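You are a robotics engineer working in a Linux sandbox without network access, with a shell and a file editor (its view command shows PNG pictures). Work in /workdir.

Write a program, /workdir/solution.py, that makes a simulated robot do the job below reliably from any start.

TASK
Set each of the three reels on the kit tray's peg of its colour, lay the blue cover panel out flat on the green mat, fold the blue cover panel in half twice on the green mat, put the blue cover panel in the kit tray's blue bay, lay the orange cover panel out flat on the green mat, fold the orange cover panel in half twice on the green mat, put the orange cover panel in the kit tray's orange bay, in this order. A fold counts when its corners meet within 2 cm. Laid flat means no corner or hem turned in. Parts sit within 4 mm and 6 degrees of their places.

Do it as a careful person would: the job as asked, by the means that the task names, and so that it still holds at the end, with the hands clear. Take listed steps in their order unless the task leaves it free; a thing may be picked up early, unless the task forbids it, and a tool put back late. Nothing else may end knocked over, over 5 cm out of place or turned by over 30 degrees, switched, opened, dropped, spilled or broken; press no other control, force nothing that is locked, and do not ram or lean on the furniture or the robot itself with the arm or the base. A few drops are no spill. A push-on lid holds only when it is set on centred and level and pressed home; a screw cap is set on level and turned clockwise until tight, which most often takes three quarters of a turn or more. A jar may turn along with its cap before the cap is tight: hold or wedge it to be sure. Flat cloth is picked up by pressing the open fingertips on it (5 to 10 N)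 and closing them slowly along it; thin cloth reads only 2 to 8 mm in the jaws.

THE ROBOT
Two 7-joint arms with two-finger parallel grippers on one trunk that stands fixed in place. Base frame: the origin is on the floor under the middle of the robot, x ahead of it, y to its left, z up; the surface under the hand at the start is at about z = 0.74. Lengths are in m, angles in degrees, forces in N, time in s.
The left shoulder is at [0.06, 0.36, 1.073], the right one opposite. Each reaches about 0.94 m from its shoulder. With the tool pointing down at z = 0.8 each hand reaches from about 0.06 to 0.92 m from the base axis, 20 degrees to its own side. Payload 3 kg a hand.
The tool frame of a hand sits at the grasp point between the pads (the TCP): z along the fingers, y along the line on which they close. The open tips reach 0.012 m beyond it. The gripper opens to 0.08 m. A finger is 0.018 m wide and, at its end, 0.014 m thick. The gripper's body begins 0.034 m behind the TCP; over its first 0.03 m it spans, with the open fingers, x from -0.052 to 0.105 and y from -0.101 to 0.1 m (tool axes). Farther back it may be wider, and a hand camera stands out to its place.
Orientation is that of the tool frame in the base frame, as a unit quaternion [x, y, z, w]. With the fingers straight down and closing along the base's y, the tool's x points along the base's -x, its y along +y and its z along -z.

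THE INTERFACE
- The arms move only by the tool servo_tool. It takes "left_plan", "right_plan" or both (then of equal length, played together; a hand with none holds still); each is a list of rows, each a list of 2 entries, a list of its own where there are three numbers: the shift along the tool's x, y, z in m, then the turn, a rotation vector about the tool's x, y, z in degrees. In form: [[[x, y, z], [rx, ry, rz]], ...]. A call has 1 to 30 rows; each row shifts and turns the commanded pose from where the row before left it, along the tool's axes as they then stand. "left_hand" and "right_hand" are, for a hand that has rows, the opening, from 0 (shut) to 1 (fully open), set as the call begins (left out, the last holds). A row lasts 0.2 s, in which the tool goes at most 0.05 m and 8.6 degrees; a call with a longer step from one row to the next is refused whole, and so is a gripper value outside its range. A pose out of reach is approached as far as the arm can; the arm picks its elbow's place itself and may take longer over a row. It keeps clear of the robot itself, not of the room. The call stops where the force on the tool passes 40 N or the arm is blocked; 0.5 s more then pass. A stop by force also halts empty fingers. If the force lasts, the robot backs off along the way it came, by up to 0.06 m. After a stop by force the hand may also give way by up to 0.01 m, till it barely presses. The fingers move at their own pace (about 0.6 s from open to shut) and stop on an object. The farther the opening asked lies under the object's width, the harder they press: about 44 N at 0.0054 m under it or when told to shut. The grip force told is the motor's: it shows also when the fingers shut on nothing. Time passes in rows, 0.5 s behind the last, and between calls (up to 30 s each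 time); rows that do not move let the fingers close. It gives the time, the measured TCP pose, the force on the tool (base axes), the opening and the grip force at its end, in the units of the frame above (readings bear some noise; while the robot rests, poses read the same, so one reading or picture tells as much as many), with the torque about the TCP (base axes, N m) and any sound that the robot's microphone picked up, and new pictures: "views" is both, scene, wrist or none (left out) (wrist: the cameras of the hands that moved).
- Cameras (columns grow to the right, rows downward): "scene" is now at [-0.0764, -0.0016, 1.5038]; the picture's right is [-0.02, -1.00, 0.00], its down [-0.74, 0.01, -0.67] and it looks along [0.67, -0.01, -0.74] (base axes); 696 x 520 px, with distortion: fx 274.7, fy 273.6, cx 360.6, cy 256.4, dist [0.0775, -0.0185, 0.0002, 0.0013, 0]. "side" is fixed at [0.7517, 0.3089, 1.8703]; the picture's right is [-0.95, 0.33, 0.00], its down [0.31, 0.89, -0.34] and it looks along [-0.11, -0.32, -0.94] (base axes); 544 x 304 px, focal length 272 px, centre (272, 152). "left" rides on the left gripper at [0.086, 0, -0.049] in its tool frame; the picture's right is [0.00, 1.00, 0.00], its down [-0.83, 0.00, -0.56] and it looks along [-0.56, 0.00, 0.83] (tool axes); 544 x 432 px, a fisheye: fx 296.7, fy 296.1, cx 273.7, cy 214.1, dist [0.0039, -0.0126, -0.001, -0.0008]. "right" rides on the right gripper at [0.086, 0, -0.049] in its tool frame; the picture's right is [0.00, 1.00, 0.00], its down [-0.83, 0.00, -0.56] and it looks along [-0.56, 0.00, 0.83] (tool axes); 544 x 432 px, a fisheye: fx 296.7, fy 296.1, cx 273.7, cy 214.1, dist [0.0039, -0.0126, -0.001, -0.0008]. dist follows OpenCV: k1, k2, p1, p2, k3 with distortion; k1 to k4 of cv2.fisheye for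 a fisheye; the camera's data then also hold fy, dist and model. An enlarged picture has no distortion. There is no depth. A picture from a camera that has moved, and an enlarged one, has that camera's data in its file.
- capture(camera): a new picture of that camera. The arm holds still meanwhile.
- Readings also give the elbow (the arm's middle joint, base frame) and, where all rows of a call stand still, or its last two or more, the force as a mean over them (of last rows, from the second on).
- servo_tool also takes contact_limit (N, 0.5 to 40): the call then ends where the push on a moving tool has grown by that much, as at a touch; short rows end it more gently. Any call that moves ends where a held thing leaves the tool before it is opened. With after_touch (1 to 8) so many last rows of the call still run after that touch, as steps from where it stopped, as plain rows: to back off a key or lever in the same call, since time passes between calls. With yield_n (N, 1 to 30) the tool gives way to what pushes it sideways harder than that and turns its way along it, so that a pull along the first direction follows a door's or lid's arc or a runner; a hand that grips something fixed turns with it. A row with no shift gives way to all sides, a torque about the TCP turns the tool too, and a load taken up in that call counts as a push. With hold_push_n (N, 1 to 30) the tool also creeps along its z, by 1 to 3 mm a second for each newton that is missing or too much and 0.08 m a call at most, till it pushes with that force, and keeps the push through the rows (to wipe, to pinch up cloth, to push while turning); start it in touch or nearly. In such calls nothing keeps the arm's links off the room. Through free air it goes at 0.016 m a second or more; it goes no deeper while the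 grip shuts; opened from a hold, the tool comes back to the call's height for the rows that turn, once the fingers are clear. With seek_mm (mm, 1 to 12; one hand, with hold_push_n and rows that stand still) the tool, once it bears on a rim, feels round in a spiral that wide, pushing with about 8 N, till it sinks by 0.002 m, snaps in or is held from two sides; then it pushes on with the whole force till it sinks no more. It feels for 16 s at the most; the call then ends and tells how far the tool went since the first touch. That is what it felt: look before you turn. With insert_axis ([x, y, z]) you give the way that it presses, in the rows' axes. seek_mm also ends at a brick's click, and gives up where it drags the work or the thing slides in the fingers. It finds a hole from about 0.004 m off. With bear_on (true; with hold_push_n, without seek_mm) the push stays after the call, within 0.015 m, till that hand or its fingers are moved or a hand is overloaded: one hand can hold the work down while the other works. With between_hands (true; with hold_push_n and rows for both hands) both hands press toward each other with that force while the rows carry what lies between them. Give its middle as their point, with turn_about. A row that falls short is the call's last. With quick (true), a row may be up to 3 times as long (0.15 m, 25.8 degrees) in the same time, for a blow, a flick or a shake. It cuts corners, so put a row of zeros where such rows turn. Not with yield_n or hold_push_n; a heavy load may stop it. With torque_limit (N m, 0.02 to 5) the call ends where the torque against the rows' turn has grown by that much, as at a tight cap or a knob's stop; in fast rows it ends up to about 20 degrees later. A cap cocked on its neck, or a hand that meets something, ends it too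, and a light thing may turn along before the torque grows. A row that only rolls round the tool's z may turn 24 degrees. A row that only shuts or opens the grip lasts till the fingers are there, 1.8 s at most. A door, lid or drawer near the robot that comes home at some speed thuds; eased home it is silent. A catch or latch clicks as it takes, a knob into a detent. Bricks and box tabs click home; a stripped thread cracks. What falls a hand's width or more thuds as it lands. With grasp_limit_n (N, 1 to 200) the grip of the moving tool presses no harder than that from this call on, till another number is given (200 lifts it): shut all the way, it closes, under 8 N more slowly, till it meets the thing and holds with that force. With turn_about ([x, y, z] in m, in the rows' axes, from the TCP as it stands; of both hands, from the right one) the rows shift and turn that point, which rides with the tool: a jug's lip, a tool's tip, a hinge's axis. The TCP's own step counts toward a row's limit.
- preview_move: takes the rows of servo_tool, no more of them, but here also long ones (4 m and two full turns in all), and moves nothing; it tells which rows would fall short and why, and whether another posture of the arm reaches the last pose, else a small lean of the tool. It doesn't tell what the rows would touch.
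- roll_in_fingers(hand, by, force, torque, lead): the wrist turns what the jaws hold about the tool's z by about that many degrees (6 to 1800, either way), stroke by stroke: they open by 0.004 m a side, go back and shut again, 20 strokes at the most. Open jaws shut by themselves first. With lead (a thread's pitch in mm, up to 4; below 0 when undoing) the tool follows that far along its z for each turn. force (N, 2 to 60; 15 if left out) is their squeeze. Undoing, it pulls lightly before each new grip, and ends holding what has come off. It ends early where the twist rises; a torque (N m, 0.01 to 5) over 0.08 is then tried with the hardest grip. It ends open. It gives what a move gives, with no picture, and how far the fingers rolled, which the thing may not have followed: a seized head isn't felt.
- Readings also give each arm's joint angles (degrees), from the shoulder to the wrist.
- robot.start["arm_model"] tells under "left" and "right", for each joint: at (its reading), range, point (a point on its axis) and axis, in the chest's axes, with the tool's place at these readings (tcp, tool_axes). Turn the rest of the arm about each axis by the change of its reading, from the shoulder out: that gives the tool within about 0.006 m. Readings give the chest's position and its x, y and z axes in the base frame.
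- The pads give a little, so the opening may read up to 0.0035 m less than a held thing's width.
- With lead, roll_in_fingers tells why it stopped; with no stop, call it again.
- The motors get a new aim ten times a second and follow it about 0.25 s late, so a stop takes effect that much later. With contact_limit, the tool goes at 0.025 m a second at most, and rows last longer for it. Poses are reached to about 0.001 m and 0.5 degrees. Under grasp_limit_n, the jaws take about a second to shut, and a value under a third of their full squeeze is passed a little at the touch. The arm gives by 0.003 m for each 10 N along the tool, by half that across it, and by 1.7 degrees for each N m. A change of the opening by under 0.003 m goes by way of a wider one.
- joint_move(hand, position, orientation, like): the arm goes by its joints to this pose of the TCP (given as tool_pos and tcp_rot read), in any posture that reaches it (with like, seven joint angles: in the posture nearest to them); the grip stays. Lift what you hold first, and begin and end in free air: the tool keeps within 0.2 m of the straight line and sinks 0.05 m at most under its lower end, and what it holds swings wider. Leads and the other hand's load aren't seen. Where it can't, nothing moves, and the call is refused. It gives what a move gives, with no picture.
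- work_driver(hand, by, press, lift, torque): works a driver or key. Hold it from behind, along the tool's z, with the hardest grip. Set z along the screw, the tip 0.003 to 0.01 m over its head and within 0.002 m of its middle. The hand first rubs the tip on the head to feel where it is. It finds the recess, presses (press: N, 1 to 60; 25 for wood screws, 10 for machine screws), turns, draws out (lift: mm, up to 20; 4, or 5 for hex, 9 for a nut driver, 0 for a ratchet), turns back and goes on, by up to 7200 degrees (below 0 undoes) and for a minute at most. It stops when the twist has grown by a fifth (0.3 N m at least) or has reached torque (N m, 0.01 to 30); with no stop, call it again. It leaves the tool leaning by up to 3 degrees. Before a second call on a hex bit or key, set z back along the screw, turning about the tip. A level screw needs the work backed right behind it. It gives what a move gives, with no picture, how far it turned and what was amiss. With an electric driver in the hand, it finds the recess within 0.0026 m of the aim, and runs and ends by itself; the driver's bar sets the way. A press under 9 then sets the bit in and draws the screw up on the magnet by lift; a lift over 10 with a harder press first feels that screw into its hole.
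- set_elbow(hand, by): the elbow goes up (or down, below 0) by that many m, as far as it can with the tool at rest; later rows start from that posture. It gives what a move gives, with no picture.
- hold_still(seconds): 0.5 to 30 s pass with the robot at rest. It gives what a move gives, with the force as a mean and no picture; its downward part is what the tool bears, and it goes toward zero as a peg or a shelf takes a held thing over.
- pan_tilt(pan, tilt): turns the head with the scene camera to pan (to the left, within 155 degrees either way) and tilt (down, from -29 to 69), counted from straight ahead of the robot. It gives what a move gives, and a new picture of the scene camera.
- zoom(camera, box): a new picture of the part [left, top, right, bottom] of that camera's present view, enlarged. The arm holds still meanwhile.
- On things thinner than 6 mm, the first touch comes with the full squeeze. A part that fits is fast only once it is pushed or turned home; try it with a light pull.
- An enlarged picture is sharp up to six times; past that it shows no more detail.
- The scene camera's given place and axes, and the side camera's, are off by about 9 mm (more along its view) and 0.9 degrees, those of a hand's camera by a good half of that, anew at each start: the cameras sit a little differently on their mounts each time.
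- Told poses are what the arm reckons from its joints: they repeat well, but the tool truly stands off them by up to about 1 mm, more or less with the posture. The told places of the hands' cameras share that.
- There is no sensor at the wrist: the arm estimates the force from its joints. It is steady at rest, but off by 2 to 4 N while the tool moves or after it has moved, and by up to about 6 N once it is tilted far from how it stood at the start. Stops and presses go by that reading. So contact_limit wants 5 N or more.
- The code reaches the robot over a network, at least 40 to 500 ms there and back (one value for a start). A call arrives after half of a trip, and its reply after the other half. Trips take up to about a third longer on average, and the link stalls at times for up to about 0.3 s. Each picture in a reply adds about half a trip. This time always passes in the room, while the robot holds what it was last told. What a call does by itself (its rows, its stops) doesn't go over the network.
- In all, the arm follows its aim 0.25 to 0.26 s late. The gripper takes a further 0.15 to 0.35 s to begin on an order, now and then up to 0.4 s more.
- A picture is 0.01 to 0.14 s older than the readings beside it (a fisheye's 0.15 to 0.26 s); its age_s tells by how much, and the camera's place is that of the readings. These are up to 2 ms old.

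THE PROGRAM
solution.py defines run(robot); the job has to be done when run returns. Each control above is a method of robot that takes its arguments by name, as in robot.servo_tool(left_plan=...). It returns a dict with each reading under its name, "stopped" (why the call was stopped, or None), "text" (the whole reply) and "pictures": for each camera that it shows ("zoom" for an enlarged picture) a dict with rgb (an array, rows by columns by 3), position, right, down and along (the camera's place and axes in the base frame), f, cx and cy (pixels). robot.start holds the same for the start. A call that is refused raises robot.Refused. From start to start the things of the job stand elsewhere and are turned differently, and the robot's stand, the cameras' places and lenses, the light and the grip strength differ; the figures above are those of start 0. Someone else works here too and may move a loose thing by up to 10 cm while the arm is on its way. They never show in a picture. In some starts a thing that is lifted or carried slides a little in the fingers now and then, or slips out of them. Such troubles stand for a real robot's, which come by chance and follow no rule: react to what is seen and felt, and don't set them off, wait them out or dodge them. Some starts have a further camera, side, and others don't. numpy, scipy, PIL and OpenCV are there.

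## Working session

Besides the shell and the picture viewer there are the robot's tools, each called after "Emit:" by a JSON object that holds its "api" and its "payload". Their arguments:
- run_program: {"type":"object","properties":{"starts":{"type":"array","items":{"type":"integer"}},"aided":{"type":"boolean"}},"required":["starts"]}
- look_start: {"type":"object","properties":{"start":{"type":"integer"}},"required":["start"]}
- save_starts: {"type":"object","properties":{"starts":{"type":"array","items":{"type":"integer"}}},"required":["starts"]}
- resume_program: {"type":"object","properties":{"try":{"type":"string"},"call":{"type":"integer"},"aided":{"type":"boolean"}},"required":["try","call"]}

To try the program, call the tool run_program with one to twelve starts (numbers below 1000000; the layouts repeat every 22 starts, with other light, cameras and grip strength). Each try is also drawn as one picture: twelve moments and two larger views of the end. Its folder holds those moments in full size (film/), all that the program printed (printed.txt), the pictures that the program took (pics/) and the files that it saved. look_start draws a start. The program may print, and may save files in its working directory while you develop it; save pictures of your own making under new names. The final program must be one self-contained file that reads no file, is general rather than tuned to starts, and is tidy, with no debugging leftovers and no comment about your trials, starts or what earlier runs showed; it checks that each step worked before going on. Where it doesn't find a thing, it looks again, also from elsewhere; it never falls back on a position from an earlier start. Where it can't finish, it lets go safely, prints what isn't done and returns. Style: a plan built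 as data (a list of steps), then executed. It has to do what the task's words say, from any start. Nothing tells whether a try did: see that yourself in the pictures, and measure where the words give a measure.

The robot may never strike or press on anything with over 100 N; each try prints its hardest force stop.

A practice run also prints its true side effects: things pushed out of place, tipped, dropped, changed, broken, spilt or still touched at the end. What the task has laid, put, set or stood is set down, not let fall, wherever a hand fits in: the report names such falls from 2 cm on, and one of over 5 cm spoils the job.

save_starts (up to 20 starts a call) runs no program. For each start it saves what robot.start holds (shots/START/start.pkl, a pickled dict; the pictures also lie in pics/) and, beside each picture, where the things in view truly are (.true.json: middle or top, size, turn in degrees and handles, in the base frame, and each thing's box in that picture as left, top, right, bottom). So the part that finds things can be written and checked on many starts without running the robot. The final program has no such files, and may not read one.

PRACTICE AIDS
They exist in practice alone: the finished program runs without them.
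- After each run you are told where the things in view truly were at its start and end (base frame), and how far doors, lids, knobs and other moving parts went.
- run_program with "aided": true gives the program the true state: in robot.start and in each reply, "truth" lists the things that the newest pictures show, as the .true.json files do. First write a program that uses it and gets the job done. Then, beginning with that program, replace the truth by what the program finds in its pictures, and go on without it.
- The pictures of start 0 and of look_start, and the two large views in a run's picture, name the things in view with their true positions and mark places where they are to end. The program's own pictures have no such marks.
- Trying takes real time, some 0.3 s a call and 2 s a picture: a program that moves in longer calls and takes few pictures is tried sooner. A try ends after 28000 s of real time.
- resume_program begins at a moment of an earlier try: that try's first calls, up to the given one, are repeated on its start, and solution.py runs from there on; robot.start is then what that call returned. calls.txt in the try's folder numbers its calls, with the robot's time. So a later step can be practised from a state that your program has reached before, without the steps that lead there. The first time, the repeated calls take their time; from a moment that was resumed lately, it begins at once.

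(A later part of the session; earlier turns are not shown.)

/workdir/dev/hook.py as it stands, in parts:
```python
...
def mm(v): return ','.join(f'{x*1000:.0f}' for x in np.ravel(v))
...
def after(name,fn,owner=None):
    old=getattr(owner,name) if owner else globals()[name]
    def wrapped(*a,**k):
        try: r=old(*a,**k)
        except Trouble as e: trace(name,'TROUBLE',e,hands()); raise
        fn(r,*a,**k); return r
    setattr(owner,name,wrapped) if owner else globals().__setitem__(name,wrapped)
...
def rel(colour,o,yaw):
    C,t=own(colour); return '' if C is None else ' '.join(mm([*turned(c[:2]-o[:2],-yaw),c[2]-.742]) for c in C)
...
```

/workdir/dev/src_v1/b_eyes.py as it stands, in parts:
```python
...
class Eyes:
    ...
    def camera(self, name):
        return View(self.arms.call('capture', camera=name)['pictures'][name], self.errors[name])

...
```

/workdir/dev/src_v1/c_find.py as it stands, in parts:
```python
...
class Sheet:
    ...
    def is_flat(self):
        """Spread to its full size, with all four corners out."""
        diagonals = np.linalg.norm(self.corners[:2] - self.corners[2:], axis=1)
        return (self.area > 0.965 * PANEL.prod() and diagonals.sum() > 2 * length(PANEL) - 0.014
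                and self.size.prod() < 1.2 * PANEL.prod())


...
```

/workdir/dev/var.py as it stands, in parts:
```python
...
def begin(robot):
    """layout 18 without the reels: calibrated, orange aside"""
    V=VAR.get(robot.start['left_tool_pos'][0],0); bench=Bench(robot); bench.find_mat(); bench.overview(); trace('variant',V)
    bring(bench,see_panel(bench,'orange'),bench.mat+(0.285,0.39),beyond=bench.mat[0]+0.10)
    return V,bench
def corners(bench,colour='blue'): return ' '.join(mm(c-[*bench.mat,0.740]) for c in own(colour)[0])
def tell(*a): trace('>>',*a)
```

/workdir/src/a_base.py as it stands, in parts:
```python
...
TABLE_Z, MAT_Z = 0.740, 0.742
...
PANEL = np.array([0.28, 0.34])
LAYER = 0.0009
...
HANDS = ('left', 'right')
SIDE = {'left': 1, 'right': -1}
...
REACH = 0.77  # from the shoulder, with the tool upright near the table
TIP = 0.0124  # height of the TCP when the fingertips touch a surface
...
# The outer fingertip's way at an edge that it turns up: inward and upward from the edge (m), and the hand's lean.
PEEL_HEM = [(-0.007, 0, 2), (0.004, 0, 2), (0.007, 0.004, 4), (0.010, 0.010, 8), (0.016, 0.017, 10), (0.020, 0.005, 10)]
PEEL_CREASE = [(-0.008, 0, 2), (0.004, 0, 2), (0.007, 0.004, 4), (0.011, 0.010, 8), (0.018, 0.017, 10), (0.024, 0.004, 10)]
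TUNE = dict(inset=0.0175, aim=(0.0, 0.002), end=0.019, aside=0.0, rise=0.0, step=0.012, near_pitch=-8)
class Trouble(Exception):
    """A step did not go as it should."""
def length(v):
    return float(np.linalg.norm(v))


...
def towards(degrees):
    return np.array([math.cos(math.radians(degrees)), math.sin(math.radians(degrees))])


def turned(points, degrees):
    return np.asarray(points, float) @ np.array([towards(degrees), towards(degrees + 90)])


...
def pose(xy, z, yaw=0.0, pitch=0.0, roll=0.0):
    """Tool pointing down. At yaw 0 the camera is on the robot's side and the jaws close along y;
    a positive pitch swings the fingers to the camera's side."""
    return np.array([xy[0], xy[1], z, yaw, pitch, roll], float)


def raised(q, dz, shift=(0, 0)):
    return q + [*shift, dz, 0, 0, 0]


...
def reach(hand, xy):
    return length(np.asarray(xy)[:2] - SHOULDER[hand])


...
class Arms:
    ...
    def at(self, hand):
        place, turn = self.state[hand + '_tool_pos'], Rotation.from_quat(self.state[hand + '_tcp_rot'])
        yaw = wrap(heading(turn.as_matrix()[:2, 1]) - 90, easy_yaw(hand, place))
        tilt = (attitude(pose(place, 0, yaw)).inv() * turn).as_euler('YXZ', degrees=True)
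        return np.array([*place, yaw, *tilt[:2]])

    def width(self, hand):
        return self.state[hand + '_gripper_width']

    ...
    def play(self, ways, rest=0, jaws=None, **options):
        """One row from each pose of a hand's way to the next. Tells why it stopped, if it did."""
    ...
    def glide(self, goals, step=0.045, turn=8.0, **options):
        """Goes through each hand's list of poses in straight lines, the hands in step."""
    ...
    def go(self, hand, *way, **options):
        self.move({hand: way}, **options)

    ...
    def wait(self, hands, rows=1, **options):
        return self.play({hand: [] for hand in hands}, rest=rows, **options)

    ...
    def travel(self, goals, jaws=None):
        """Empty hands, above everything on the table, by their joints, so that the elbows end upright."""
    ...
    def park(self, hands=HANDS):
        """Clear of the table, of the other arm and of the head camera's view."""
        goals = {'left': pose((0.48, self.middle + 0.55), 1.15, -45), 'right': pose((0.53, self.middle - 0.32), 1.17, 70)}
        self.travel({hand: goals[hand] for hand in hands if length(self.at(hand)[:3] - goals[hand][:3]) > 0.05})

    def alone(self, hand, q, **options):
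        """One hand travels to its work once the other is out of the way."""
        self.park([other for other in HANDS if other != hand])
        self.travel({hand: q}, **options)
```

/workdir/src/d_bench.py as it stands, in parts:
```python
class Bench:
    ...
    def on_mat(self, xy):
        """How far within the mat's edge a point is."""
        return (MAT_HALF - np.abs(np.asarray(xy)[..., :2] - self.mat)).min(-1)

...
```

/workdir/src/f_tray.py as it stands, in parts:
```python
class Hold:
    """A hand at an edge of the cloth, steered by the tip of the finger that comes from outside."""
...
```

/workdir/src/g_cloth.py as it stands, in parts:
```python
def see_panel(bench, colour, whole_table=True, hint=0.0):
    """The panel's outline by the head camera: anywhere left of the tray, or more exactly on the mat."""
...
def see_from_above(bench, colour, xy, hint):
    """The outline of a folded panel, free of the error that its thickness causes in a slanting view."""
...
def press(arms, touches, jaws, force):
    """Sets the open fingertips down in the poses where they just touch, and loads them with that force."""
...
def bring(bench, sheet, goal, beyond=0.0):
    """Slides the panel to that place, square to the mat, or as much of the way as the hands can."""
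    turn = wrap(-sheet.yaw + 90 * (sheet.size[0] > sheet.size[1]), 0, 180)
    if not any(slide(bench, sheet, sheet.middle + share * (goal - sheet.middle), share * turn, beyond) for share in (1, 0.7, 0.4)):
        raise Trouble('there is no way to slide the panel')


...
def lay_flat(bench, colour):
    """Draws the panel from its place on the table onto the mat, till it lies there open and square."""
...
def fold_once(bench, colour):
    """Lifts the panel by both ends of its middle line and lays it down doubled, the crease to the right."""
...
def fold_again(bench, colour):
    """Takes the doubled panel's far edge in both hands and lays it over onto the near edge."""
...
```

```bash
cd /workdir; cat src/f_tray.py src/g_cloth.py src/z_plan.py
```

```text
class Hold:
    """A hand at an edge of the cloth, steered by the tip of the finger that comes from outside."""

    def __init__(self, edge, inward, yaw, pitch, floor=MAT_Z):
        self.edge, self.inward, self.yaw, self.pitch, self.floor = edge, inward, yaw, pitch, floor

    def pose(self, along, up, lean=0.0, jaws=0.0, aside=0.0):
        side = np.sign(towards(self.yaw + 90) @ towards(self.inward))
        z = self.floor + up + tip_height(self.pitch) - TIP * math.cos(math.radians(self.pitch))
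        q = pose(self.edge + turned((along, aside), self.inward), z, self.yaw, self.pitch, -side * lean)
        q[:3] += attitude(q).apply((0, side * jaws / 2, -TIP))
        return q


class Trail:
    """A way for the right hand to draw a hanging panel along a bay till it lies there."""

    def __init__(self, bench, tray, colour, back, facing, pitch, shift):
        away = tray.yaw + 90 * np.sign(BAY_AT[colour])
        self.out, self.yaw, self.pitch = tray.yaw + back, away + facing, pitch
        self.shift = shift * towards(away)
        end = tray.place((0, BAY_AT[colour])) + self.shift + (HANGING - 0.088) * towards(self.out)
        at = Hold(end, self.out + 180, self.yaw, pitch, BAY_Z + bench.rise(tray)).pose
        self.way = [at(HANGING + 0.03, HANGING + 0.03), at(HANGING, HANGING + 0.008), at(HANGING - 0.04, HANGING - 0.02),
                    at(0.03, 0.04), at(0, 0.008)]
        self.leave = [at(-0.004, 0.012), at(-0.012, 0.03)]


def best_trail(bench, tray, colour, packet, crease, margin=0.0):
    """The easiest way into a bay for a panel that lies at that place, with its crease facing that way; or None."""
    things = bench.obstacles(tray=tray)
    things = things[things[:, 2] > 0.78]
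    best = (np.inf, None)
    for back, (facing, pitch, shift) in itertools.product((0, 180), ((180, 0, 0), (180, 15, 0), (0, 20, 0), (0, 12, 0.012), (0, 0, 0.026))):
        trail = Trail(bench, tray, colour, back, facing, pitch, shift)
        pick = pose(packet + 0.085 * towards(crease), 0, trail.yaw + crease - trail.out, pitch)
        poses = [trail.way[0], *trail.way[-2:], trail.leave[-1]]
        twists = [twist('right', q) for q in (pick, *poses)]
        cost = max(0, max(twists) - 100) / 50 + abs(pitch) / 50 + shift / 0.04 + abs(wrap(crease - trail.out)) / 300
        if (cost < best[0] and max(twists) < 152 and all(0.29 + margin < stretch('right', q) < REACH + 0.012 - margin for q in poses)
                and min(clearance(q, things) for q in poses) > 0.006 and min(clearance(q, things[:24]) for q in poses) > margin):
            best = cost, trail
    return best[1]


def tray_suits(bench, tray, margin):
    """Whether the tray, standing so, leaves the mat to the panels and the hand room at both bays."""
    return ((np.abs(tray.walls() - bench.mat) - PANEL / 2).max(1).min() > margin
            and all(best_trail(bench, tray, colour, bench.mat - (0.07, 0), -90, margin / 2) for colour in BAY_AT))


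def shift_tray(bench, goal):
    """Takes the tray by the wall that leads, lifts that side a little and draws the tray to the goal."""
    arms, start = bench.arms, bench.tray
    turn = wrap(goal.yaw - start.yaw)
    stages = [Tray(start.middle + s * (goal.middle - start.middle), start.yaw + s * turn) for s in np.linspace(0, 1, 7)]
    holds = [((0, side * (TRAY_HALF[1] - 0.0015)), 90 * side) for side in (1, -1)]
    holds += [((side * (TRAY_HALF[0] - 0.0015), y), 90 - 90 * side) for side in (1, -1) for y in (-0.115, 0.115)]
    z = STRIP_Z - 0.003
    way = lambda spot, yaw: [pose(tray.place(spot), z, tray.yaw + yaw) for tray in stages]

    def cost(spot, out, yaw):
        poses = way(spot, yaw)
        tall = [bench.obstacles(tray=tray) for tray in stages]
        cramped = any(reach('right', q) > REACH or reach('right', q) < 0.3 or twist('right', q) > 145
                      or clearance(q, things[things[:, 2] > 0.78]) < 0.008 for q, things in zip(poses, tall))
        lead = unit(poses[-1][:2] - poses[0][:2] + 1e-6) @ unit(poses[3][:2] - stages[3].middle)
        return 10 * cramped - lead + twist('right', poses[3]) / 1000

    spot, out, yaw = min(((spot, out, out + half) for spot, out in holds for half in (90, -90)), key=lambda hold: cost(*hold))
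    arms.alone('right', raised(way(spot, yaw)[0], 0.16), jaws=0.026)
    if bench.track_tray(bench.eyes.camera('right')):
        stages[0] = bench.tray
    poses = way(spot, yaw)
    outside = 0.004 * towards(start.yaw + out)
    arms.go('right', raised(poses[0], 0.025, outside))
    if arms.feel('right', raised(poses[0], 0, outside)):
        raise Trouble("the hand met something at the tray's wall")
    arms.go('right', poses[0], rest=2, jaws=0, grasp_limit_n=200)
    if not 0.0008 < arms.width('right') < 0.007:
        raise Trouble("the jaws missed the tray's wall")
    stopped = arms.glide({'right': [raised(q, 0.007) for q in poses]}, step=0.015, turn=4)
    arms.glide({'right': [pose(arms.at('right'), z, arms.at('right')[3])]}, step=0.005)
    bench.let_go(['right'], jaws=0.016)
    bench.tray = start if stopped else goal
    bench.overview()


def clear_mat(bench):
    """If the tray is in the way, moves it by as little as will do."""
    bench.overview()
    for _ in range(3):
        if tray_suits(bench, bench.tray, 0.012):
            return
        bench.tray_home = bench.tray_home or bench.tray
        moves = itertools.product(np.arange(-0.1, 0.21, 0.02), np.arange(-0.3, 0.05, 0.01), range(-96, 97, 8))
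        goals = sorted((Tray(bench.tray.middle + (x, y), bench.tray.yaw + turn) for x, y, turn in moves), key=bench.tray.apart)
        on_table = lambda tray: np.all((tray.corners() > bench.table[0] + 0.015) & (tray.corners() < bench.table[1]))
        goal = next((tray for tray in goals if on_table(tray) and tray_suits(bench, tray, 0.035)), None)
        if goal:
            shift_tray(bench, goal)
    if not tray_suits(bench, bench.tray, 0.0):
        raise Trouble('the tray is still in the way')


def return_tray(bench):
    if bench.tray_home:
        bench.overview()
        for _ in range(3):
            if bench.tray.apart(bench.tray_home) > 0.025:
                shift_tray(bench, bench.tray_home)
        if bench.tray.apart(bench.tray_home) > 0.045:
            raise Trouble('the tray is not back in its place')


def see_panel(bench, colour, whole_table=True, hint=0.0):
    """The panel's outline by the head camera: anywhere left of the tray, or more exactly on the mat."""
    low, high = (bench.mat - (0.25, 0.24), bench.table[1]) if whole_table else (bench.mat - 0.22, bench.mat + 0.22)
    sheet = find_sheet(bench.eyes.head(low, high), colour, low, high, hint)
    if sheet is None:
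        raise Trouble(f'the {colour} panel is not to be seen')
    return sheet


def see_from_above(bench, colour, xy, hint):
    """The outline of a folded panel, free of the error that its thickness causes in a slanting view."""
    yaw = wrap(hint + 90, easy_yaw('right', xy), 180)
    xy = SHOULDER['right'] + unit(xy - SHOULDER['right']) * min(reach('right', xy), 0.7)
    sheet = find_sheet(bench.eyes.above('right', xy, 0.28, yaw), colour, xy - 0.24, xy + 0.24, hint, MAT_Z + 0.003)
    if sheet is None:
        raise Trouble(f'the {colour} panel is not to be seen')
    return sheet


def sink(arms, depths, rows):
    arms.play({hand: np.linspace(arms.at(hand), raised(arms.at(hand), -depth), rows + 1) for hand, depth in depths.items()}, rest=2)


def press(arms, touches, jaws, force):
    """Sets the open fingertips down in the poses where they just touch, and loads them with that force."""
    arms.move({hand: [raised(q, 0.05), raised(q, 0.02)] for hand, q in touches.items()}, jaws=jaws)
    arms.move({hand: [raised(q, 0.007), raised(q, 0.002)] for hand, q in touches.items()})
    sink(arms, {hand: arms.at(hand)[2] - q[2] + force * GIVE for hand, q in touches.items()}, 5)
    for _ in range(2):
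        if any(abs(arms.push(hand) - force) > 2.8 for hand in touches):
            sink(arms, {hand: np.clip((force - arms.push(hand)) * GIVE, -0.001, 0.002) for hand in touches}, 2)


def slide(bench, sheet, goal, turn, beyond=0.0):
    """Presses two fingertips on a flat panel, as far ahead as can be, and draws it along. Tells whether there was a way."""
    arms, shift, things = bench.arms, goal - sheet.middle, bench.obstacles()
    ahead = heading(shift)
    follow = lambda xy: np.array([sheet.middle + s * shift + turned(xy - sheet.middle, s * turn) for s in np.linspace(0, 1, 9)])
    options = []
    for x, y, yaw in itertools.product(np.arange(-0.15, 0.151, 0.01), np.arange(-0.15, 0.151, 0.01), (0, 90)):
        spot = sheet.middle + turned((x, y), sheet.yaw)
        off = turned(spot - sheet.middle, -ahead) - (min(0.17, 2 * length(shift)), 0)
        options.append((length(off * (1, 2)) + 0.03 * abs(towards(sheet.yaw + yaw + 90) @ towards(ahead)), spot, sheet.yaw + yaw))
    best = (np.inf, None, None)
    for cost, spot, yaw in sorted(options, key=lambda option: option[0]):
        if cost > best[0]:
            break
        tips = [spot + side * 0.047 * towards(yaw + 90) for side in (1, -1)]
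        tracks = np.concatenate([follow(tip) for tip in tips])
        level = bench.on_mat(tracks)
        if (level.min() < 0.011 and level.max() > -0.011 or tracks[:, 0].min() < max(beyond, bench.table[0, 0] + 0.02)
                or min(map(sheet.inside, tips)) < 0.015):
            continue
        for hand, half in itertools.product(HANDS, (0, 180)):
            way = [pose(xy, bench.floor(tips[0]) + TIP + LAYER, yaw + half + turn * i / 8) for i, xy in enumerate(follow(spot))]
            reaches = [reach(hand, q) for q in way]
            outward = level.min() > 0 and reaches[-1] > reaches[0]
            extra = max(0, 0.56 - min(reaches)) * (3 if outward else 0.3) + twist(hand, way[4]) / 1e4
            if (cost + extra < best[0] and max(reaches) < REACH and max(twist(hand, q) for q in way) < 140
                    and min(clearance(q, things) for q in way) > 0.008):
                best = cost + extra, hand, way
    _, hand, way = best
    if hand is None:
        return False
    arms.alone(hand, pose(way[0], 0.86, way[0][3]), jaws=0.08)
    press(arms, {hand: way[0]}, 0.08, 6)
    arms.glide({hand: [pose(way[-1], arms.at(hand)[2], way[-1][3])]}, step=0.012, turn=3, hold_push_n=7)
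    arms.park([hand])
    return True


def bring(bench, sheet, goal, beyond=0.0):
    """Slides the panel to that place, square to the mat, or as much of the way as the hands can."""
    turn = wrap(-sheet.yaw + 90 * (sheet.size[0] > sheet.size[1]), 0, 180)
    if not any(slide(bench, sheet, sheet.middle + share * (goal - sheet.middle), share * turn, beyond) for share in (1, 0.7, 0.4)):
        raise Trouble('there is no way to slide the panel')


def pinch(bench, touches, jaws=0.055, force=8):
    """Gathers a pleat of one layer between the fingertips."""
    arms = bench.arms
    press(arms, touches, jaws, force)
    bench.picked.update(touches)
    arms.wait(touches, 1, jaws=0, grasp_limit_n=1.5 * force)
    arms.wait(touches, 2, jaws=0, grasp_limit_n=200)
    if not all(0.0008 < arms.width(hand) < 0.016 for hand in touches):
        raise Trouble('the fingers did not get hold of the cloth')


def lift_onto_mat(bench, sheet):
    """Pinches up the middle of the edge that lies along the mat, and draws it over the mat's rim."""
    arms = bench.arms
    spot = sheet.edge(sheet.middle, sheet.yaw - 90) + 0.026 * towards(sheet.yaw + 90)
    hand = 'right' if reach('right', spot) < REACH else 'left'
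    grip = pose(spot, TABLE_Z + LAYER + tip_height(12), sheet.yaw - 90 * SIDE[hand], -12)
    arms.alone(hand, raised(grip, 0.1), jaws=0.055)
    pinch(bench, {hand: grip})
    way = bench.mat + (-0.005, MAT_HALF[1] - 0.04) - spot
    arms.go(hand, raised(grip, 0.035), raised(grip, 0.035, 0.7 * way), raised(grip, 0.008, way), step=0.015)
    bench.let_go([hand], jaws=0.06)
    arms.park()


def lay_flat(bench, colour):
    """Draws the panel from its place on the table onto the mat, till it lies there open and square."""
    arms, mat = bench.arms, bench.mat
    arms.park()
    for _ in range(3 * (colour == 'blue')):
        other = see_panel(bench, 'orange')
        if (other.rim - mat)[:, 0].min() > 0.125 and bench.on_mat(other.rim).max() < 0.005:
            break
        bring(bench, other, mat + (0.285, 0.39), beyond=mat[0] + 0.10)
    for _ in range(10):
        sheet = see_panel(bench, colour)
        x, y = sheet.middle - mat
        if bench.on_mat(sheet.rim).min() > 0.003 and abs(sheet.yaw) < 4:
            if not see_panel(bench, colour, whole_table=False).is_flat():
                raise Trouble(f'the {colour} panel does not lie open')
            return
        if bench.on_mat(sheet.rim).max() < 0.006:
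            if abs(x) < 0.03:
                lift_onto_mat(bench, sheet)
            else:
                bring(bench, sheet, mat + (-0.005, max(y, 0.385)))
        elif abs(x) < 0.05 and y < 0.335:
            bring(bench, sheet, mat)
        else:
            bring(bench, sheet, mat + (-0.015, min(y, 0.315)))
    raise Trouble(f'the {colour} panel does not come onto the mat')


def fold_once(bench, colour):
    """Lifts the panel by both ends of its middle line and lays it down doubled, the crease to the right."""
    arms, mat = bench.arms, bench.mat
    arms.park()
    sheet = see_panel(bench, colour, whole_table=False)
    if sheet.area < 0.93 * PANEL.prod():
        raise Trouble(f'the {colour} panel does not lie open')
    near, far = (sheet.edge(sheet.middle + shift * towards(sheet.yaw + 90), sheet.yaw + way) - TUNE['inset'] * towards(sheet.yaw + way)
                 for way, shift in zip((180, 0), TUNE['aim']))
    middle, half, line = (near + far) / 2, length(far - near) / 2, heading(far - near)
    far_hand = 'right' if reach('left', near) > 0.43 else 'left'

    def hands(xy, z, yaw=0.0):
        ends = {hand: yaw + 180 * (hand != far_hand) for hand in HANDS}
        return {hand: pose(xy + half * towards(way), z, way + 180, -8) for hand, way in ends.items()}

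    def both(*stages, **options):
        arms.move({hand: [stage[hand] for stage in stages] for hand in HANDS}, **options)

    arms.travel(hands(middle, 0.87, line), jaws=0.055)
    pinch(bench, hands(middle, MAT_Z + LAYER + tip_height(8), line))
    handy = np.clip(np.interp(mat[0], (0.44, 0.59), (0, -0.06)), mat[1] - 0.08, mat[1] + 0.09)
    end = np.array([mat[0] + 0.003, handy - PANEL[1] / 4])
    both(hands(middle, 0.80, line), *(hands(end + (0, y), z) for y, z in
                                      ((0.07, 0.915), (0.21, 0.92), (0.17, 0.885), (0.04, 0.78), (0, 0.765))), step=0.025)
    bench.let_go(HANDS, jaws=0.06)
    arms.park()
    bench.cloth = see_from_above(bench, colour, end + (0, PANEL[1] / 4), 0)
    if not 0.45 < bench.cloth.area / PANEL.prod() < 0.56:
        raise Trouble('the first fold is poor')


def peel(bench, holds, way, jaws):
    """One finger of each hand pushes the edge up and over, with all its layers; then the other finger shuts on it."""
    arms = bench.arms
    poses = lambda spot, gap: {hand: hold.pose(*spot, gap) for hand, hold in holds.items()}
    touches = poses(way[0], jaws)
    arms.park([hand for hand in HANDS if hand not in holds])
    arms.travel({hand: raised(q, 0.11, -0.05 * (len(holds) - 1) * towards(q[3])) for hand, q in touches.items()}, jaws=jaws)
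    press(arms, touches, jaws, 4)
    sunk = {hand: arms.at(hand)[2] - q[2] for hand, q in touches.items()}
    for spot in way[1:]:
        arms.glide({hand: [raised(q, sunk[hand] * (spot[1] == 0))] for hand, q in poses(spot, jaws).items()}, step=0.004, turn=4)
    bench.picked.update(poses(way[-1], 0))
    for gap in jaws * np.array([0.75, 0.5, 0.25, 0]):
        arms.play({hand: [poses(way[-1], gap + jaws / 4)[hand], q] for hand, q in poses(way[-1], gap).items()},
                  rest=1, jaws=gap, grasp_limit_n=200)
    arms.wait(holds, 2, jaws=0)
    if not all(0.0008 < arms.width(hand) < 0.008 for hand in holds):
        raise Trouble('the fingers did not get hold of the cloth')


def fold_again(bench, colour):
    """Takes the doubled panel's far edge in both hands and lays it over onto the near edge."""
    arms, sheet = bench.arms, bench.cloth
    far, near = sheet.corners[2:]
    left = sheet.edge(far + turned((-0.05, -0.020), sheet.yaw), sheet.yaw)
    right = sheet.edge(left + turned((-0.05, -0.131), sheet.yaw), sheet.yaw)
    holds = {'left': Hold(left, sheet.yaw + 180, sheet.yaw - 90, 0), 'right': Hold(right, sheet.yaw + 180, sheet.yaw + 90, -26)}
    peel(bench, holds, PEEL_HEM, 0.044)
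    end, aside = turned(near - far, -sheet.yaw - 180) - (TUNE['end'], TUNE['aside'])

    def both(*stages, **options):
        arms.move({hand: [hold.pose(*stage, aside=aside * min(1, 1.3 * stage[0] / end)) for stage in stages]
                   for hand, hold in holds.items()}, rest=1, **options)

    up = TUNE['rise']
    for stages in ([(0.045, 0.042 + up / 2, 8), (0.100, 0.100 + up, 0)], [(end / 2, end / 2 + up / 2, 0)], [(end - 0.08, 0.086, 0)], [(end - 0.025, 0.034, -4)],
                   [(end - 0.008, 0.014, -8), (end, 0.006, -10)]):
        both(*stages, step=TUNE['step'])
    both((end, 0.006, -10), jaws=0.008)
    both((end + 0.004, 0.012, -5), (end + 0.018, 0.025, 0), step=0.008, jaws=0.035)
    bench.picked.clear()
    both((end + 0.018, 0.06, 0), (end / 2, 0.13, 0))
    bench.cloth = see_from_above(bench, colour, near + turned((0.07, -0.085), sheet.yaw), 0)
    if not 0.21 < bench.cloth.area / PANEL.prod() < 0.3:
        raise Trouble('the second fold is poor')


def stow(bench, colour):
    """Takes the folded panel by its first crease and trails it into its bay."""
    arms = bench.arms
    bench.overview()
    packet = see_from_above(bench, colour, bench.cloth.middle, 0)
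    trail = best_trail(bench, bench.tray, colour, packet.middle, packet.yaw - 90)
    if trail is None:
        raise Trouble(f'the hand has no room at the {colour} bay')
    turn = packet.yaw - 90 - trail.out
    middle = packet.middle + turned((packet.local(packet.rim)[:, 0].max() - packet.size[0] / 2, 0), packet.yaw)
    hold = Hold(packet.edge(middle + turned(trail.shift, turn), packet.yaw - 90), packet.yaw + 90, trail.yaw + turn, trail.pitch)
    peel(bench, {'right': hold}, PEEL_CREASE, 0.05)
    high = hold.pose(0.144, HANGING + 0.076, 0)
    arms.go('right', hold.pose(0.064, 0.046, 0), hold.pose(0.144, HANGING + 0.006, 0), high, step=0.025)
    arms.go('right', pose(trail.way[0], high[2], trail.yaw, trail.pitch), step=0.025)
    arms.go('right', *trail.way, step=0.018, rest=1)
    arms.wait(['right'], 1, jaws=0.01)
    bench.picked.clear()
    arms.go('right', *trail.leave, step=0.008, jaws=0.03)
    arms.lift(['right'], 0.86)
    bench.cloth = see_from_above(bench, colour, bench.tray.place((0, BAY_AT[colour])), trail.out + 90)


def make_plan():
    """The job as a list of steps: what is to be done, by which function, with which arguments."""
    plan = [('find the mat', Bench.find_mat, ())]
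    plan += [(f'set reel {number} of {len(REELS)} on its peg', set_reel, ()) for number in range(1, len(REELS) + 1)]
    plan += [('make room on the mat', clear_mat, ())]
    for colour in ('blue', 'orange'):
        plan += [(f'lay the {colour} panel out flat on the mat', lay_flat, (colour,)),
                 (f'fold the {colour} panel in half', fold_once, (colour,)),
                 (f'fold the {colour} panel in half again', fold_again, (colour,)),
                 (f'put the {colour} panel in its bay', stow, (colour,))]
    return plan + [('put the tray back', return_tray, ())]


def carry_out(bench, name, action, arguments, attempts=4):
    for _ in range(attempts):
        try:
            action(bench, *arguments)
            return True
        except Trouble as trouble:
            print(f'{name}: {trouble}')
            bench.recover()
    return False


def run(robot):
    bench = Bench(robot)
    plan = make_plan()
    for number, step in enumerate(plan):
        if not carry_out(bench, *step):
            print('Not done:', '; '.join(name for name, _, _ in plan[number:]))
            break
    else:
        print('The job is done.')
    carry_out(bench, 'clear the hands', lambda b: b.arms.park(), (), 2)
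```

```bash
cd /workdir; cat dev/hook.py dev/var.py dev/y1.py dev/y2.py dev/tt.sh dev/build.sh; python3 dev/tab.py
```

```text
# ---------------- dev hook ----------------
import pickle as _pk, sys as _sys, time as _time
TR={}; LOG=[]; DEV=dict(colour='blue',n=0,t0=_time.time(),bench=None,f=open('trace.txt','w'))
def trace(*a): print(f"[{DEV['n']} t{DEV['bench'].arms.state['time_s']:.0f} w{_time.time()-DEV['t0']:.0f}]",*a,file=DEV['f'],flush=True)
def mm(v): return ','.join(f'{x*1000:.0f}' for x in np.ravel(v))
_call=Arms.call
def _call2(self,control,**k):
    r=_call(self,control,**k); DEV['n']+=1
    if control=='servo_tool': DEV['text']=r.get('text','')
    for t in r.get('truth') or []: TR[t['name']]=t
    if DEV['bench'] and DEV['bench'].mat is not None and 'right_elbow' in r:
        DEV['ew']=min(DEV.get('ew',9),r['right_elbow'][1]-DEV['bench'].mat[1]+0.62); DEV['ez']=min(DEV.get('ez',9),r['right_elbow'][2])
    if control=='joint_move': trace('jm',k['hand'][0],np.round(r[k['hand']+'_joint angles']).astype(int).tolist(),r[k['hand']+'_elbow'],'err',mm(np.array(k['position'])-r[k['hand']+'_tool_pos']))
    if control=='set_elbow': trace('elbow',k['hand'],f"{k['by']:.2f}",r[k['hand']+'_elbow'])
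    who=[f.f_code.co_name for f,_ in __import__('traceback').walk_stack(_sys._getframe())]
    who=[w for w in who if w not in('wrapped','call','play','glide','move','go','wait','_call2','camera','head','above','<lambda>','<genexpr>')][:3]
    if r.get('stopped') and 'feel' not in who: trace('STOP',who[0],r['stopped'][11:80],hands())
    elif 'short' in r.get('text','') : trace('SHORT',who[0],r['text'][max(0,r['text'].index('short')-80):][:200].replace(chr(10),' '))
    if 'hold_push_n' in k and 'slide' in who: trace('slid',hands())
    if control in('capture','zoom'):
        p=dict(list(r['pictures'].values())[0]); f=f"my_{DEV['n']:03d}_{who[0]}.png"; cv2.imwrite(f,p.pop('rgb')[...,::-1]); b=DEV['bench']
        LOG.append(dict(n=DEV['n'],tag=who,file=f,cam=k['camera'],pic=p,truth=r.get('truth'),errors=b.eyes.errors,mat=b.mat,state={k:v for k,v in self.state.items() if k.endswith(('_pos','_rot','_width'))}))
        _pk.dump(LOG,open('log.pkl','wb'))
    return r
Arms.call=_call2
_init=Bench.__init__
def _init2(self,robot): _init(self,robot); DEV['bench']=self
Bench.__init__=_init2
def own(colour):
    t=TR.get(colour+' cover panel'); return (np.array(t['own_corners']),t) if t else (None,None)
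def state(colour,yaw=0):
    C,t=own(colour)
    if C is None: return ''
    b=DEV['bench']; D=np.linalg.norm(C[:,None]-C[None],axis=2); top=f"top{t['top_z']*1000-742:.0f}"
    if D.max()<0.09:
        m=C.mean(0); return f"Q MAX {D.max()*1000:.0f} "+' '.join(mm([*turned(c[:2]-m[:2],-yaw),c[2]-0.742]) for c in C)+' '+top
    if D[0,1]<0.07 and D[2,3]<0.07:
        if colour=='orange': C=C[[2,3,0,1]]
        u=heading(C[2]-C[1]); return f"H near {mm(turned((C[0]-C[1])[:2],-u))} far {mm(turned((C[3]-C[2])[:2],-u))} ang {u:.1f} {top}"
    return f"F open {t['lies_open']} "+' '.join(mm(c-[*b.mat,0.742]) for c in C)+f" {top}"
def after(name,fn,owner=None):
    old=getattr(owner,name) if owner else globals()[name]
    def wrapped(*a,**k):
        try: r=old(*a,**k)
        except Trouble as e: trace(name,'TROUBLE',e,hands()); raise
        fn(r,*a,**k); return r
    setattr(owner,name,wrapped) if owner else globals().__setitem__(name,wrapped)
def sh(s): b=DEV['bench']; return f"@{mm(s.middle-b.mat)} yaw {s.yaw:.1f} size {mm(s.size)} area {s.area/PANEL.prod():.3f}"
def hands(): a=DEV['bench'].arms; return ' '.join(f"{h[0]}:{mm(a.at(h)[:3]-[*DEV['bench'].mat,.742])} y{a.at(h)[3]:.0f} r{reach(h,a.at(h)):.2f} F{a.push(h):.0f} w{a.width(h)*1000:.1f}" for h in HANDS if a.at(h)[2]<0.9)
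after('see_panel',lambda r,b,c,*a,**k: trace('see',c,sh(r),'diag',mm(np.linalg.norm(r.corners[:2]-r.corners[2:],axis=1)),'|',state(c)))
def _above(r,b,c,xy,hint):
    trace('above',c,sh(r),'|',state(c,r.yaw if hint==0 else hint))
after('see_from_above',_above)
after('press',lambda r,*a,**k: trace('press',hands()))
after('pinch',lambda r,*a,**k: trace('pinch',hands()))
def _peeled(r,b,holds,*a):
    for hd in holds: b.eyes.camera(hd)
    trace('peel',hands(),'|',rel(DEV['colour'],list(holds.values())[0].edge,list(holds.values())[0].inward))
def rel(colour,o,yaw):
    C,t=own(colour); return '' if C is None else ' '.join(mm([*turned(c[:2]-o[:2],-yaw),c[2]-.742]) for c in C)
after('peel',_peeled)
after('lift_onto_mat',lambda r,*a: trace('lifted'))
after('best_trail',lambda t,b,tray,c,p,cr,*m: m or t is None or trace(f'trail out{wrap(t.out):.0f} y{wrap(t.yaw):.0f} p{t.pitch} s{length(t.shift)*1000:.0f}'))
after('slide',lambda r,b,s,g,t,*a,**k: trace('slide',r,'to',mm(g-b.mat),f'{t:.0f}'))
after('take_reel',lambda r,b,h,c,g: trace('take',c,hands()))
after('mount_reel',lambda r,b,c: trace('mounted',c))
after('shift_tray',lambda r,b,g: trace('tray',mm(b.tray.middle-b.mat),f'{b.tray.yaw:.0f} goal',mm(g.middle-b.mat),f'{g.yaw:.0f}',TR.get('kit tray')))
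def _done(r,b,name,*a): trace('==',name,r,f"elbow-wall {DEV.pop('ew',0):.2f} elbowz {DEV.pop('ez',0):.2f}")
after('carry_out',_done)

_move=Arms.move
def _move2(self,goals,**k):
    try: _move(self,goals,**k)
    except Trouble as e: trace('MOVE',e,hands(),DEV['text'][:420].replace(chr(10),' '),[(self.state[h+'_joint angles'],self.state[h+'_elbow']) for h in goals]); raise
Arms.move=_move2


VAR = {0.6659: 0, 0.6409: 1, 0.5927: 2, 0.5776: 3, 0.5211: 4, 0.5643: 5, 0.5245: 6, 0.6151: 7, 0.6556: 8, 0.5004: 9, 0.5286: 10, 0.554: 11}
def begin(robot):
    """layout 18 without the reels: calibrated, orange aside"""
    V=VAR.get(robot.start['left_tool_pos'][0],0); bench=Bench(robot); bench.find_mat(); bench.overview(); trace('variant',V)
    bring(bench,see_panel(bench,'orange'),bench.mat+(0.285,0.39),beyond=bench.mat[0]+0.10)
    return V,bench
def corners(bench,colour='blue'): return ' '.join(mm(c-[*bench.mat,0.740]) for c in own(colour)[0])
def tell(*a): trace('>>',*a)


def run(robot):
    bench=Bench(robot); H=int(abs(robot.start['left_tool_pos'][0])*1e4)+int(abs(robot.start['right_tool_pos'][1])*1e4)
    for name,action,args in make_plan():
        if action is lay_flat:
            DEV['colour']=args[0]; V=(H+(args[0]=='orange')*3)%4
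            TUNE.update(rise=[0,0.008][V%2],end=[0.017,0.022][V//2]); trace('VARIANT',V,TUNE)
        if not carry_out(bench,name,action,args,1 if action in(fold_again,stow) else 2) and 'reel' not in name: break
    bench.arms.park(); bench.eyes.head(*bench.table); trace('END',state('blue'),'|',state('orange'))


def run(robot):
    V,bench=begin(robot); arms=bench.arms; mat=bench.mat
    for _ in range(2):
        sheet=see_panel(bench,'blue')
        if bench.on_mat(sheet.rim).max()>-0.018: bring(bench,sheet,mat+(0,0.405))
    sheet=see_panel(bench,'blue'); edge=sheet.edge(sheet.middle,sheet.yaw-90)
    hand='left' if V%2 else 'right'
    hold=Hold(edge,sheet.yaw+90,sheet.yaw,0,TABLE_Z)
    way=[PEEL_HEM,PEEL_HEM,[(-0.007,0,2),(0.002,0,2),(0.004,0.004,2),(0.008,0.011,2),(0.015,0.018,2),(0.019,0.005,2)]][V%3]
    try: peel(bench,{hand:hold},way,0.044)
    except Trouble as t:
        bench.eyes.camera(hand); tell('miss',corners(bench)); return
    tell('held',corners(bench),hands())
    up,lean=[(0.006,0),(0.015,0),(0.03,0),(0.03,25),(0.055,0),(0.055,25)][V//2]
    inward=0.02+0.25*up
    arms.go(hand,hold.pose(inward,up,lean),step=0.01); bench.eyes.camera(hand); tell('up',up,lean,corners(bench))
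    arms.go(hand,hold.pose(-0.07,up,lean),step=0.01); bench.eyes.camera(hand); tell('over',corners(bench))
    end=Hold(mat+(0,-0.176),90,0,0)
    arms.go(hand,end.pose(0.07,up,lean),end.pose(0.02,0.006,10),step=0.02); arms.wait([hand],1,jaws=0.008)
    arms.go(hand,end.pose(0.012,0.010,5),end.pose(-0.003,0.02,0),step=0.008,jaws=0.035); bench.picked.clear(); arms.park()
    see_panel(bench,'blue',False); tell('end',state('blue'))
#!/bin/bash
# tt.sh run pattern [width]: trace lines of the layout-18 variants, in variant order
cd /workdir; for s in 18 40 62 84 106 128 150 172 194 216 238 260; do f=runs/${1}_start$s/trace.txt; [ -f $f ] && { echo "== $s $(grep -o 'variant [0-9]*' $f)"; grep -E "$2" $f | sed -E 's/^\[[0-9]+ t[0-9]+ w[0-9]+\] (>> )?//' | cut -c1-${3:-170}; }; done
#!/bin/bash
# build.sh [extra dev files...]   (none: the final program)
cd /workdir; cat src/[a-z]_*.py "$@" > solution.py; python3 -m py_compile solution.py && python3 -m pyflakes solution.py 2>/dev/null | head; wc -l solution.py
0 mat 59,2 tray 66,-39 rel 7,-40 [120.0] bays 76,-33(70) 56,-45(50) | reels 60,-6(62/68) 89,-8(87/94) 88,2(90/88) | B -7,32 O 21,32
1 mat 44,-14 tray 57,-37 rel 13,-23 [-100.0] bays 46,-35(40) 69,-39(63) | reels 48,1(56/55) 78,-12(76/86) 69,-15(66/81) | B -8,33 O 15,34
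2 mat 44,6 tray 56,-32 rel 12,-39 [68.0] bays 66,-36(60) 45,-28(40) | reels 71,-1(73/75) 52,5(62/55) 52,-5(56/62) | B -8,34 O 17,32
3 mat 54,-4 tray 55,-21 rel 1,-18 [-4.0] bays 54,-32(48) 56,-9(56) | reels 82,-1(84/84) 72,7(79/72) 78,-12(76/87) | B -8,31 O 15,30
4 mat 49,2 tray 61,-38 rel 12,-40 [113.0] bays 72,-34(66) 50,-43(45) | reels 54,-13(53/69) 85,6(89/84) 83,-4(84/87) | B -8,32 O 20,35
5 mat 54,-4 tray 59,-38 rel 5,-35 [96.0] bays 71,-37(65) 48,-40(42) | reels 84,-3(85/87) 81,-14(78/90) 57,-11(57/69) | B -7,35 O 20,35
6 mat 44,-4 tray 60,-41 rel 16,-38 [-95.0] bays 49,-40(43) 72,-42(66) | reels 63,-15(61/77) 66,-8(66/74) 73,2(77/75) | B -8,34 O 18,33
7 mat 44,-4 tray 49,-41 rel 5,-37 [106.0] bays 60,-38(54) 38,-44(33) | reels 51,-16(49/69) 55,-3(59/62) 66,-11(65/76) | B -8,34 O 18,31
8 mat 54,-4 tray 60,-37 rel 6,-33 [-91.0] bays 48,-37(42) 71,-37(65) | reels 76,-4(77/80) 80,-13(78/89) 60,-14(58/74) | B -6,33 O 20,26
9 mat 49,2 tray 65,-32 rel 16,-33 [-132.0] bays 56,-24(52) 73,-39(67) | reels 70,16(83/67) 53,2(60/58) 76,2(80/78) | B -7,36 O 20,35
10 mat 59,-8 tray 70,-37 rel 10,-29 [92.0] bays 81,-37(75) 58,-38(52) | reels 85,-8(84/90) 78,-1(80/81) 61,-15(59/75) | B -8,30 O 17,30
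11 mat 49,2 tray 58,-39 rel 9,-41 [-100.0] bays 47,-37(41) 70,-41(64) | reels 44,-11(45/60) 74,-3(76/78) 58,-8(60/68) | B -7,35 O 18,32
12 mat 49,-8 tray 64,-47 rel 15,-38 [-97.0] bays 52,-46(47) 75,-48(70) | reels 75,-9(74/83) 60,-12(59/72) 49,-20(46/70) | B -6,35 O 17,37
13 mat 49,2 tray 54,-36 rel 5,-37 [-80.0] bays 43,-38(37) 66,-34(60) | reels 71,7(78/71) 58,-10(58/70) 50,-6(53/60) | B -8,36 O 21,27
14 mat 49,2 tray 60,-39 rel 11,-41 [93.0] bays 72,-39(66) 49,-40(43) | reels 78,-7(77/83) 71,-9(71/79) 51,-11(51/65) | B -7,35 O 20,34
15 mat 49,2 tray 50,-18 rel 1,-20 [-173.0] bays 48,-7(51) 51,-30(46) | reels 80,3(83/81) 69,-18(66/83) 76,-15(73/87) | B -8,35 O 17,33
16 mat 49,2 tray 59,-36 rel 10,-37 [-98.0] bays 47,-34(41) 70,-37(64) | reels 76,-7(76/82) 62,-15(60/75) 56,2(63/61) | B -7,37 O 15,26
17 mat 49,2 tray 62,-35 rel 14,-36 [113.0] bays 73,-30(67) 52,-39(46) | reels 47,-8(50/60) 55,2(62/59) 59,-11(59/71) | B -8,34 O 15,34
18 mat 49,-8 tray 57,-46 rel 8,-38 [93.0] bays 69,-45(63) 46,-47(41) | reels 72,-24(67/89) 79,-8(78/85) 71,-6(71/77) | B -9,32 O 17,35
19 mat 54,-4 tray 62,-36 rel 8,-32 [16.0] bays 65,-47(60) 59,-24(54) | reels 78,-9(77/85) 85,-6(84/89) 59,-0(64/64) | B -7,34 O 16,38
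20 mat 59,2 tray 70,-40 rel 11,-41 [117.0] bays 80,-34(74) 59,-45(54) | reels 84,-13(81/92) 88,10(94/86) 65,-1(68/70) | B -8,31 O 21,31
21 mat 49,2 tray 65,-37 rel 16,-39 [-97.0] bays 54,-36(48) 77,-39(71) | reels 48,-4(53/58) 44,-16(43/64) 75,-1(77/78) | B -8,34 O 20,26
```

```bash
cd /workdir
python3 - <<'EOF'
import re
s=open('src/g_cloth.py').read()
a=s.index('def lift_onto_mat'); b=s.index('def lay_flat')
s=s[:a]+'''def draw_onto_mat(bench, sheet):
    """Turns up the middle of the edge that lies along the mat, and draws the panel over the mat's rim by it."""
    arms = bench.arms
    edge = sheet.edge(sheet.middle, -90)
    hand = 'right' if reach('right', edge) < REACH else 'left'
    hold = Hold(edge, sheet.yaw + 90, sheet.yaw, 0, TABLE_Z)
    peel(bench, {hand: hold}, PEEL_SINGLE, 0.044)
    end = Hold(bench.mat - (0, PANEL[1] / 2 + 0.006), 90, 0, 0)
    arms.go(hand, hold.pose(0.024, 0.016), hold.pose(-0.07, 0.016), step=0.01)
    arms.go(hand, end.pose(0.07, 0.015), end.pose(0.02, 0.006, 10), step=0.02)
    arms.wait([hand], 1, jaws=0.008)
    bench.picked.clear()
    arms.go(hand, end.pose(0.012, 0.010, 5), end.pose(-0.003, 0.02), step=0.008, jaws=0.035)
    arms.park()


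'''+s[b:]
a=s.index("    for _ in range(10):\n        sheet = see_panel(bench, colour)"); b=s.index('def fold_once')
s=s[:a]+'''    for _ in range(10):
        sheet = see_panel(bench, colour)
        x, y = sheet.middle - mat
        if bench.on_mat(sheet.rim).min() > -0.012:
            if not see_panel(bench, colour, whole_table=False).is_flat():
                raise Trouble(f'the {colour} panel does not lie open')
            return
        if bench.on_mat(sheet.rim).max() < 0.006:
            if abs(x) < 0.03 and bench.on_mat(sheet.rim).max() < -0.016:
                draw_onto_mat(bench, sheet)
            else:
                bring(bench, sheet, mat + (0, 0.405))
        elif abs(x) < 0.05 and y < 0.335:
            bring(bench, sheet, mat)
        else:
            bring(bench, sheet, mat + (-0.015, min(y, 0.315)))
    raise Trouble(f'the {colour} panel does not come onto the mat')


'''+s[b:]
open('src/g_cloth.py','w').write(s)
s=open('src/a_base.py').read()
s=s.replace("PEEL_HEM = [","PEEL_SINGLE = [(-0.007, 0, 2), (0.002, 0, 2), (0.004, 0.004, 2), (0.008, 0.011, 2), (0.015, 0.018, 2), (0.019, 0.005, 2)]\nPEEL_HEM = [",1)
open('src/a_base.py','w').write(s)
s=open('dev/hook.py').read()
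s=s.replace("after('lift_onto_mat'","after('draw_onto_mat'")
open('dev/hook.py','w').write(s)
EOF
cat > dev/y3.py <<'EOF'


def trim(bench, sheet, by):
    arms=bench.arms
    spot=sheet.corners[2]+turned((-0.085,-0.035),sheet.yaw)
    hand=max(HANDS,key=lambda h: reach(h,spot) if reach(h,spot)<0.74 else 0)
    q=pose(spot,MAT_Z+TIP+2*LAYER,sheet.yaw-90*SIDE[hand])
    arms.alone(hand,raised(q,0.1),jaws=0.08)
    press(arms,{hand:q},0.08,4)
    arms.glide({hand:[raised(arms.at(hand),0,turned((by,0),sheet.yaw))]},step=0.004)
    arms.glide({hand:[raised(arms.at(hand),0.006),raised(arms.at(hand),0.1)]})
    arms.park()
    bench.cloth=see_from_above(bench,DEV['colour'],sheet.middle,0)

def peel(bench, holds, way, jaws):
    arms = bench.arms
    poses = lambda spot, gap: {hand: hold.pose(*spot, gap) for hand, hold in holds.items()}
    touches = poses(way[0], jaws)
    arms.park([hand for hand in HANDS if hand not in holds])
    arms.travel({hand: raised(q, 0.11, -0.05 * (len(holds) - 1) * towards(q[3])) for hand, q in touches.items()}, jaws=jaws)
    press(arms, touches, jaws, 4)
    sunk = {hand: arms.at(hand)[2] - q[2] for hand, q in touches.items()}
    first=list(holds)[0]
    def look(tag):
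        if len(holds)>1:
            bench.eyes.camera('left'); tell(tag,' '.join(rel(DEV['colour'],holds[first].edge,holds[first].inward).split()[2:]),f'w{arms.width("left")*1000:.1f} {arms.width("right")*1000:.1f}')
    look('down')
    for spot in way[1:]:
        arms.glide({hand: [raised(q, sunk[hand] * (spot[1] == 0))] for hand, q in poses(spot, jaws).items()}, step=0.004, turn=4)
        look(mm(spot[:2]))
    bench.picked.update(poses(way[-1], 0))
    for gap in jaws * np.array([0.75, 0.5, 0.25, 0]):
        arms.play({hand: [poses(way[-1], gap + jaws / 4)[hand], q] for hand, q in poses(way[-1], gap).items()},
                  rest=1, jaws=gap, grasp_limit_n=200)
    arms.wait(holds, 2, jaws=0)
    look('shut')
    if not all(0.0008 < arms.width(hand) < 0.008 for hand in holds):
        raise Trouble('the fingers did not get hold of the cloth')

def path(push,lean,rise=0.018,down=0.005):
    return [(-0.007,0,2),(push,0,2),(push+0.002,0.004,2+0.2*(lean-2)),(push+0.006,0.011,2+0.7*(lean-2)),(push+0.013,rise,lean),(push+0.017,down,lean)]

def run(robot):
    global PEEL_HEM
    V,bench=begin(robot)
    try:
        lay_flat(bench,'blue'); fold_once(bench,'blue')
        by=[0,0.014,0.021][V%3]
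        push,lean=[(0.002,2),(0.002,10),(0.007,2),(0.007,10)][V//3]
        tell('VAR trim',by,'push',push,'lean',lean)
        if by: trim(bench,bench.cloth,by)
        PEEL_HEM=path(push,lean)
        L=length(bench.cloth.corners[2]-bench.cloth.corners[3]); TUNE['end']=L-0.272; tell('L',mm(L))
        fold_again(bench,'blue')
    except Trouble as t: tell('trouble',t)
EOF
dev/build.sh dev/hook.py dev/var.py dev/y3.py
```

```text
1262 solution.py
```

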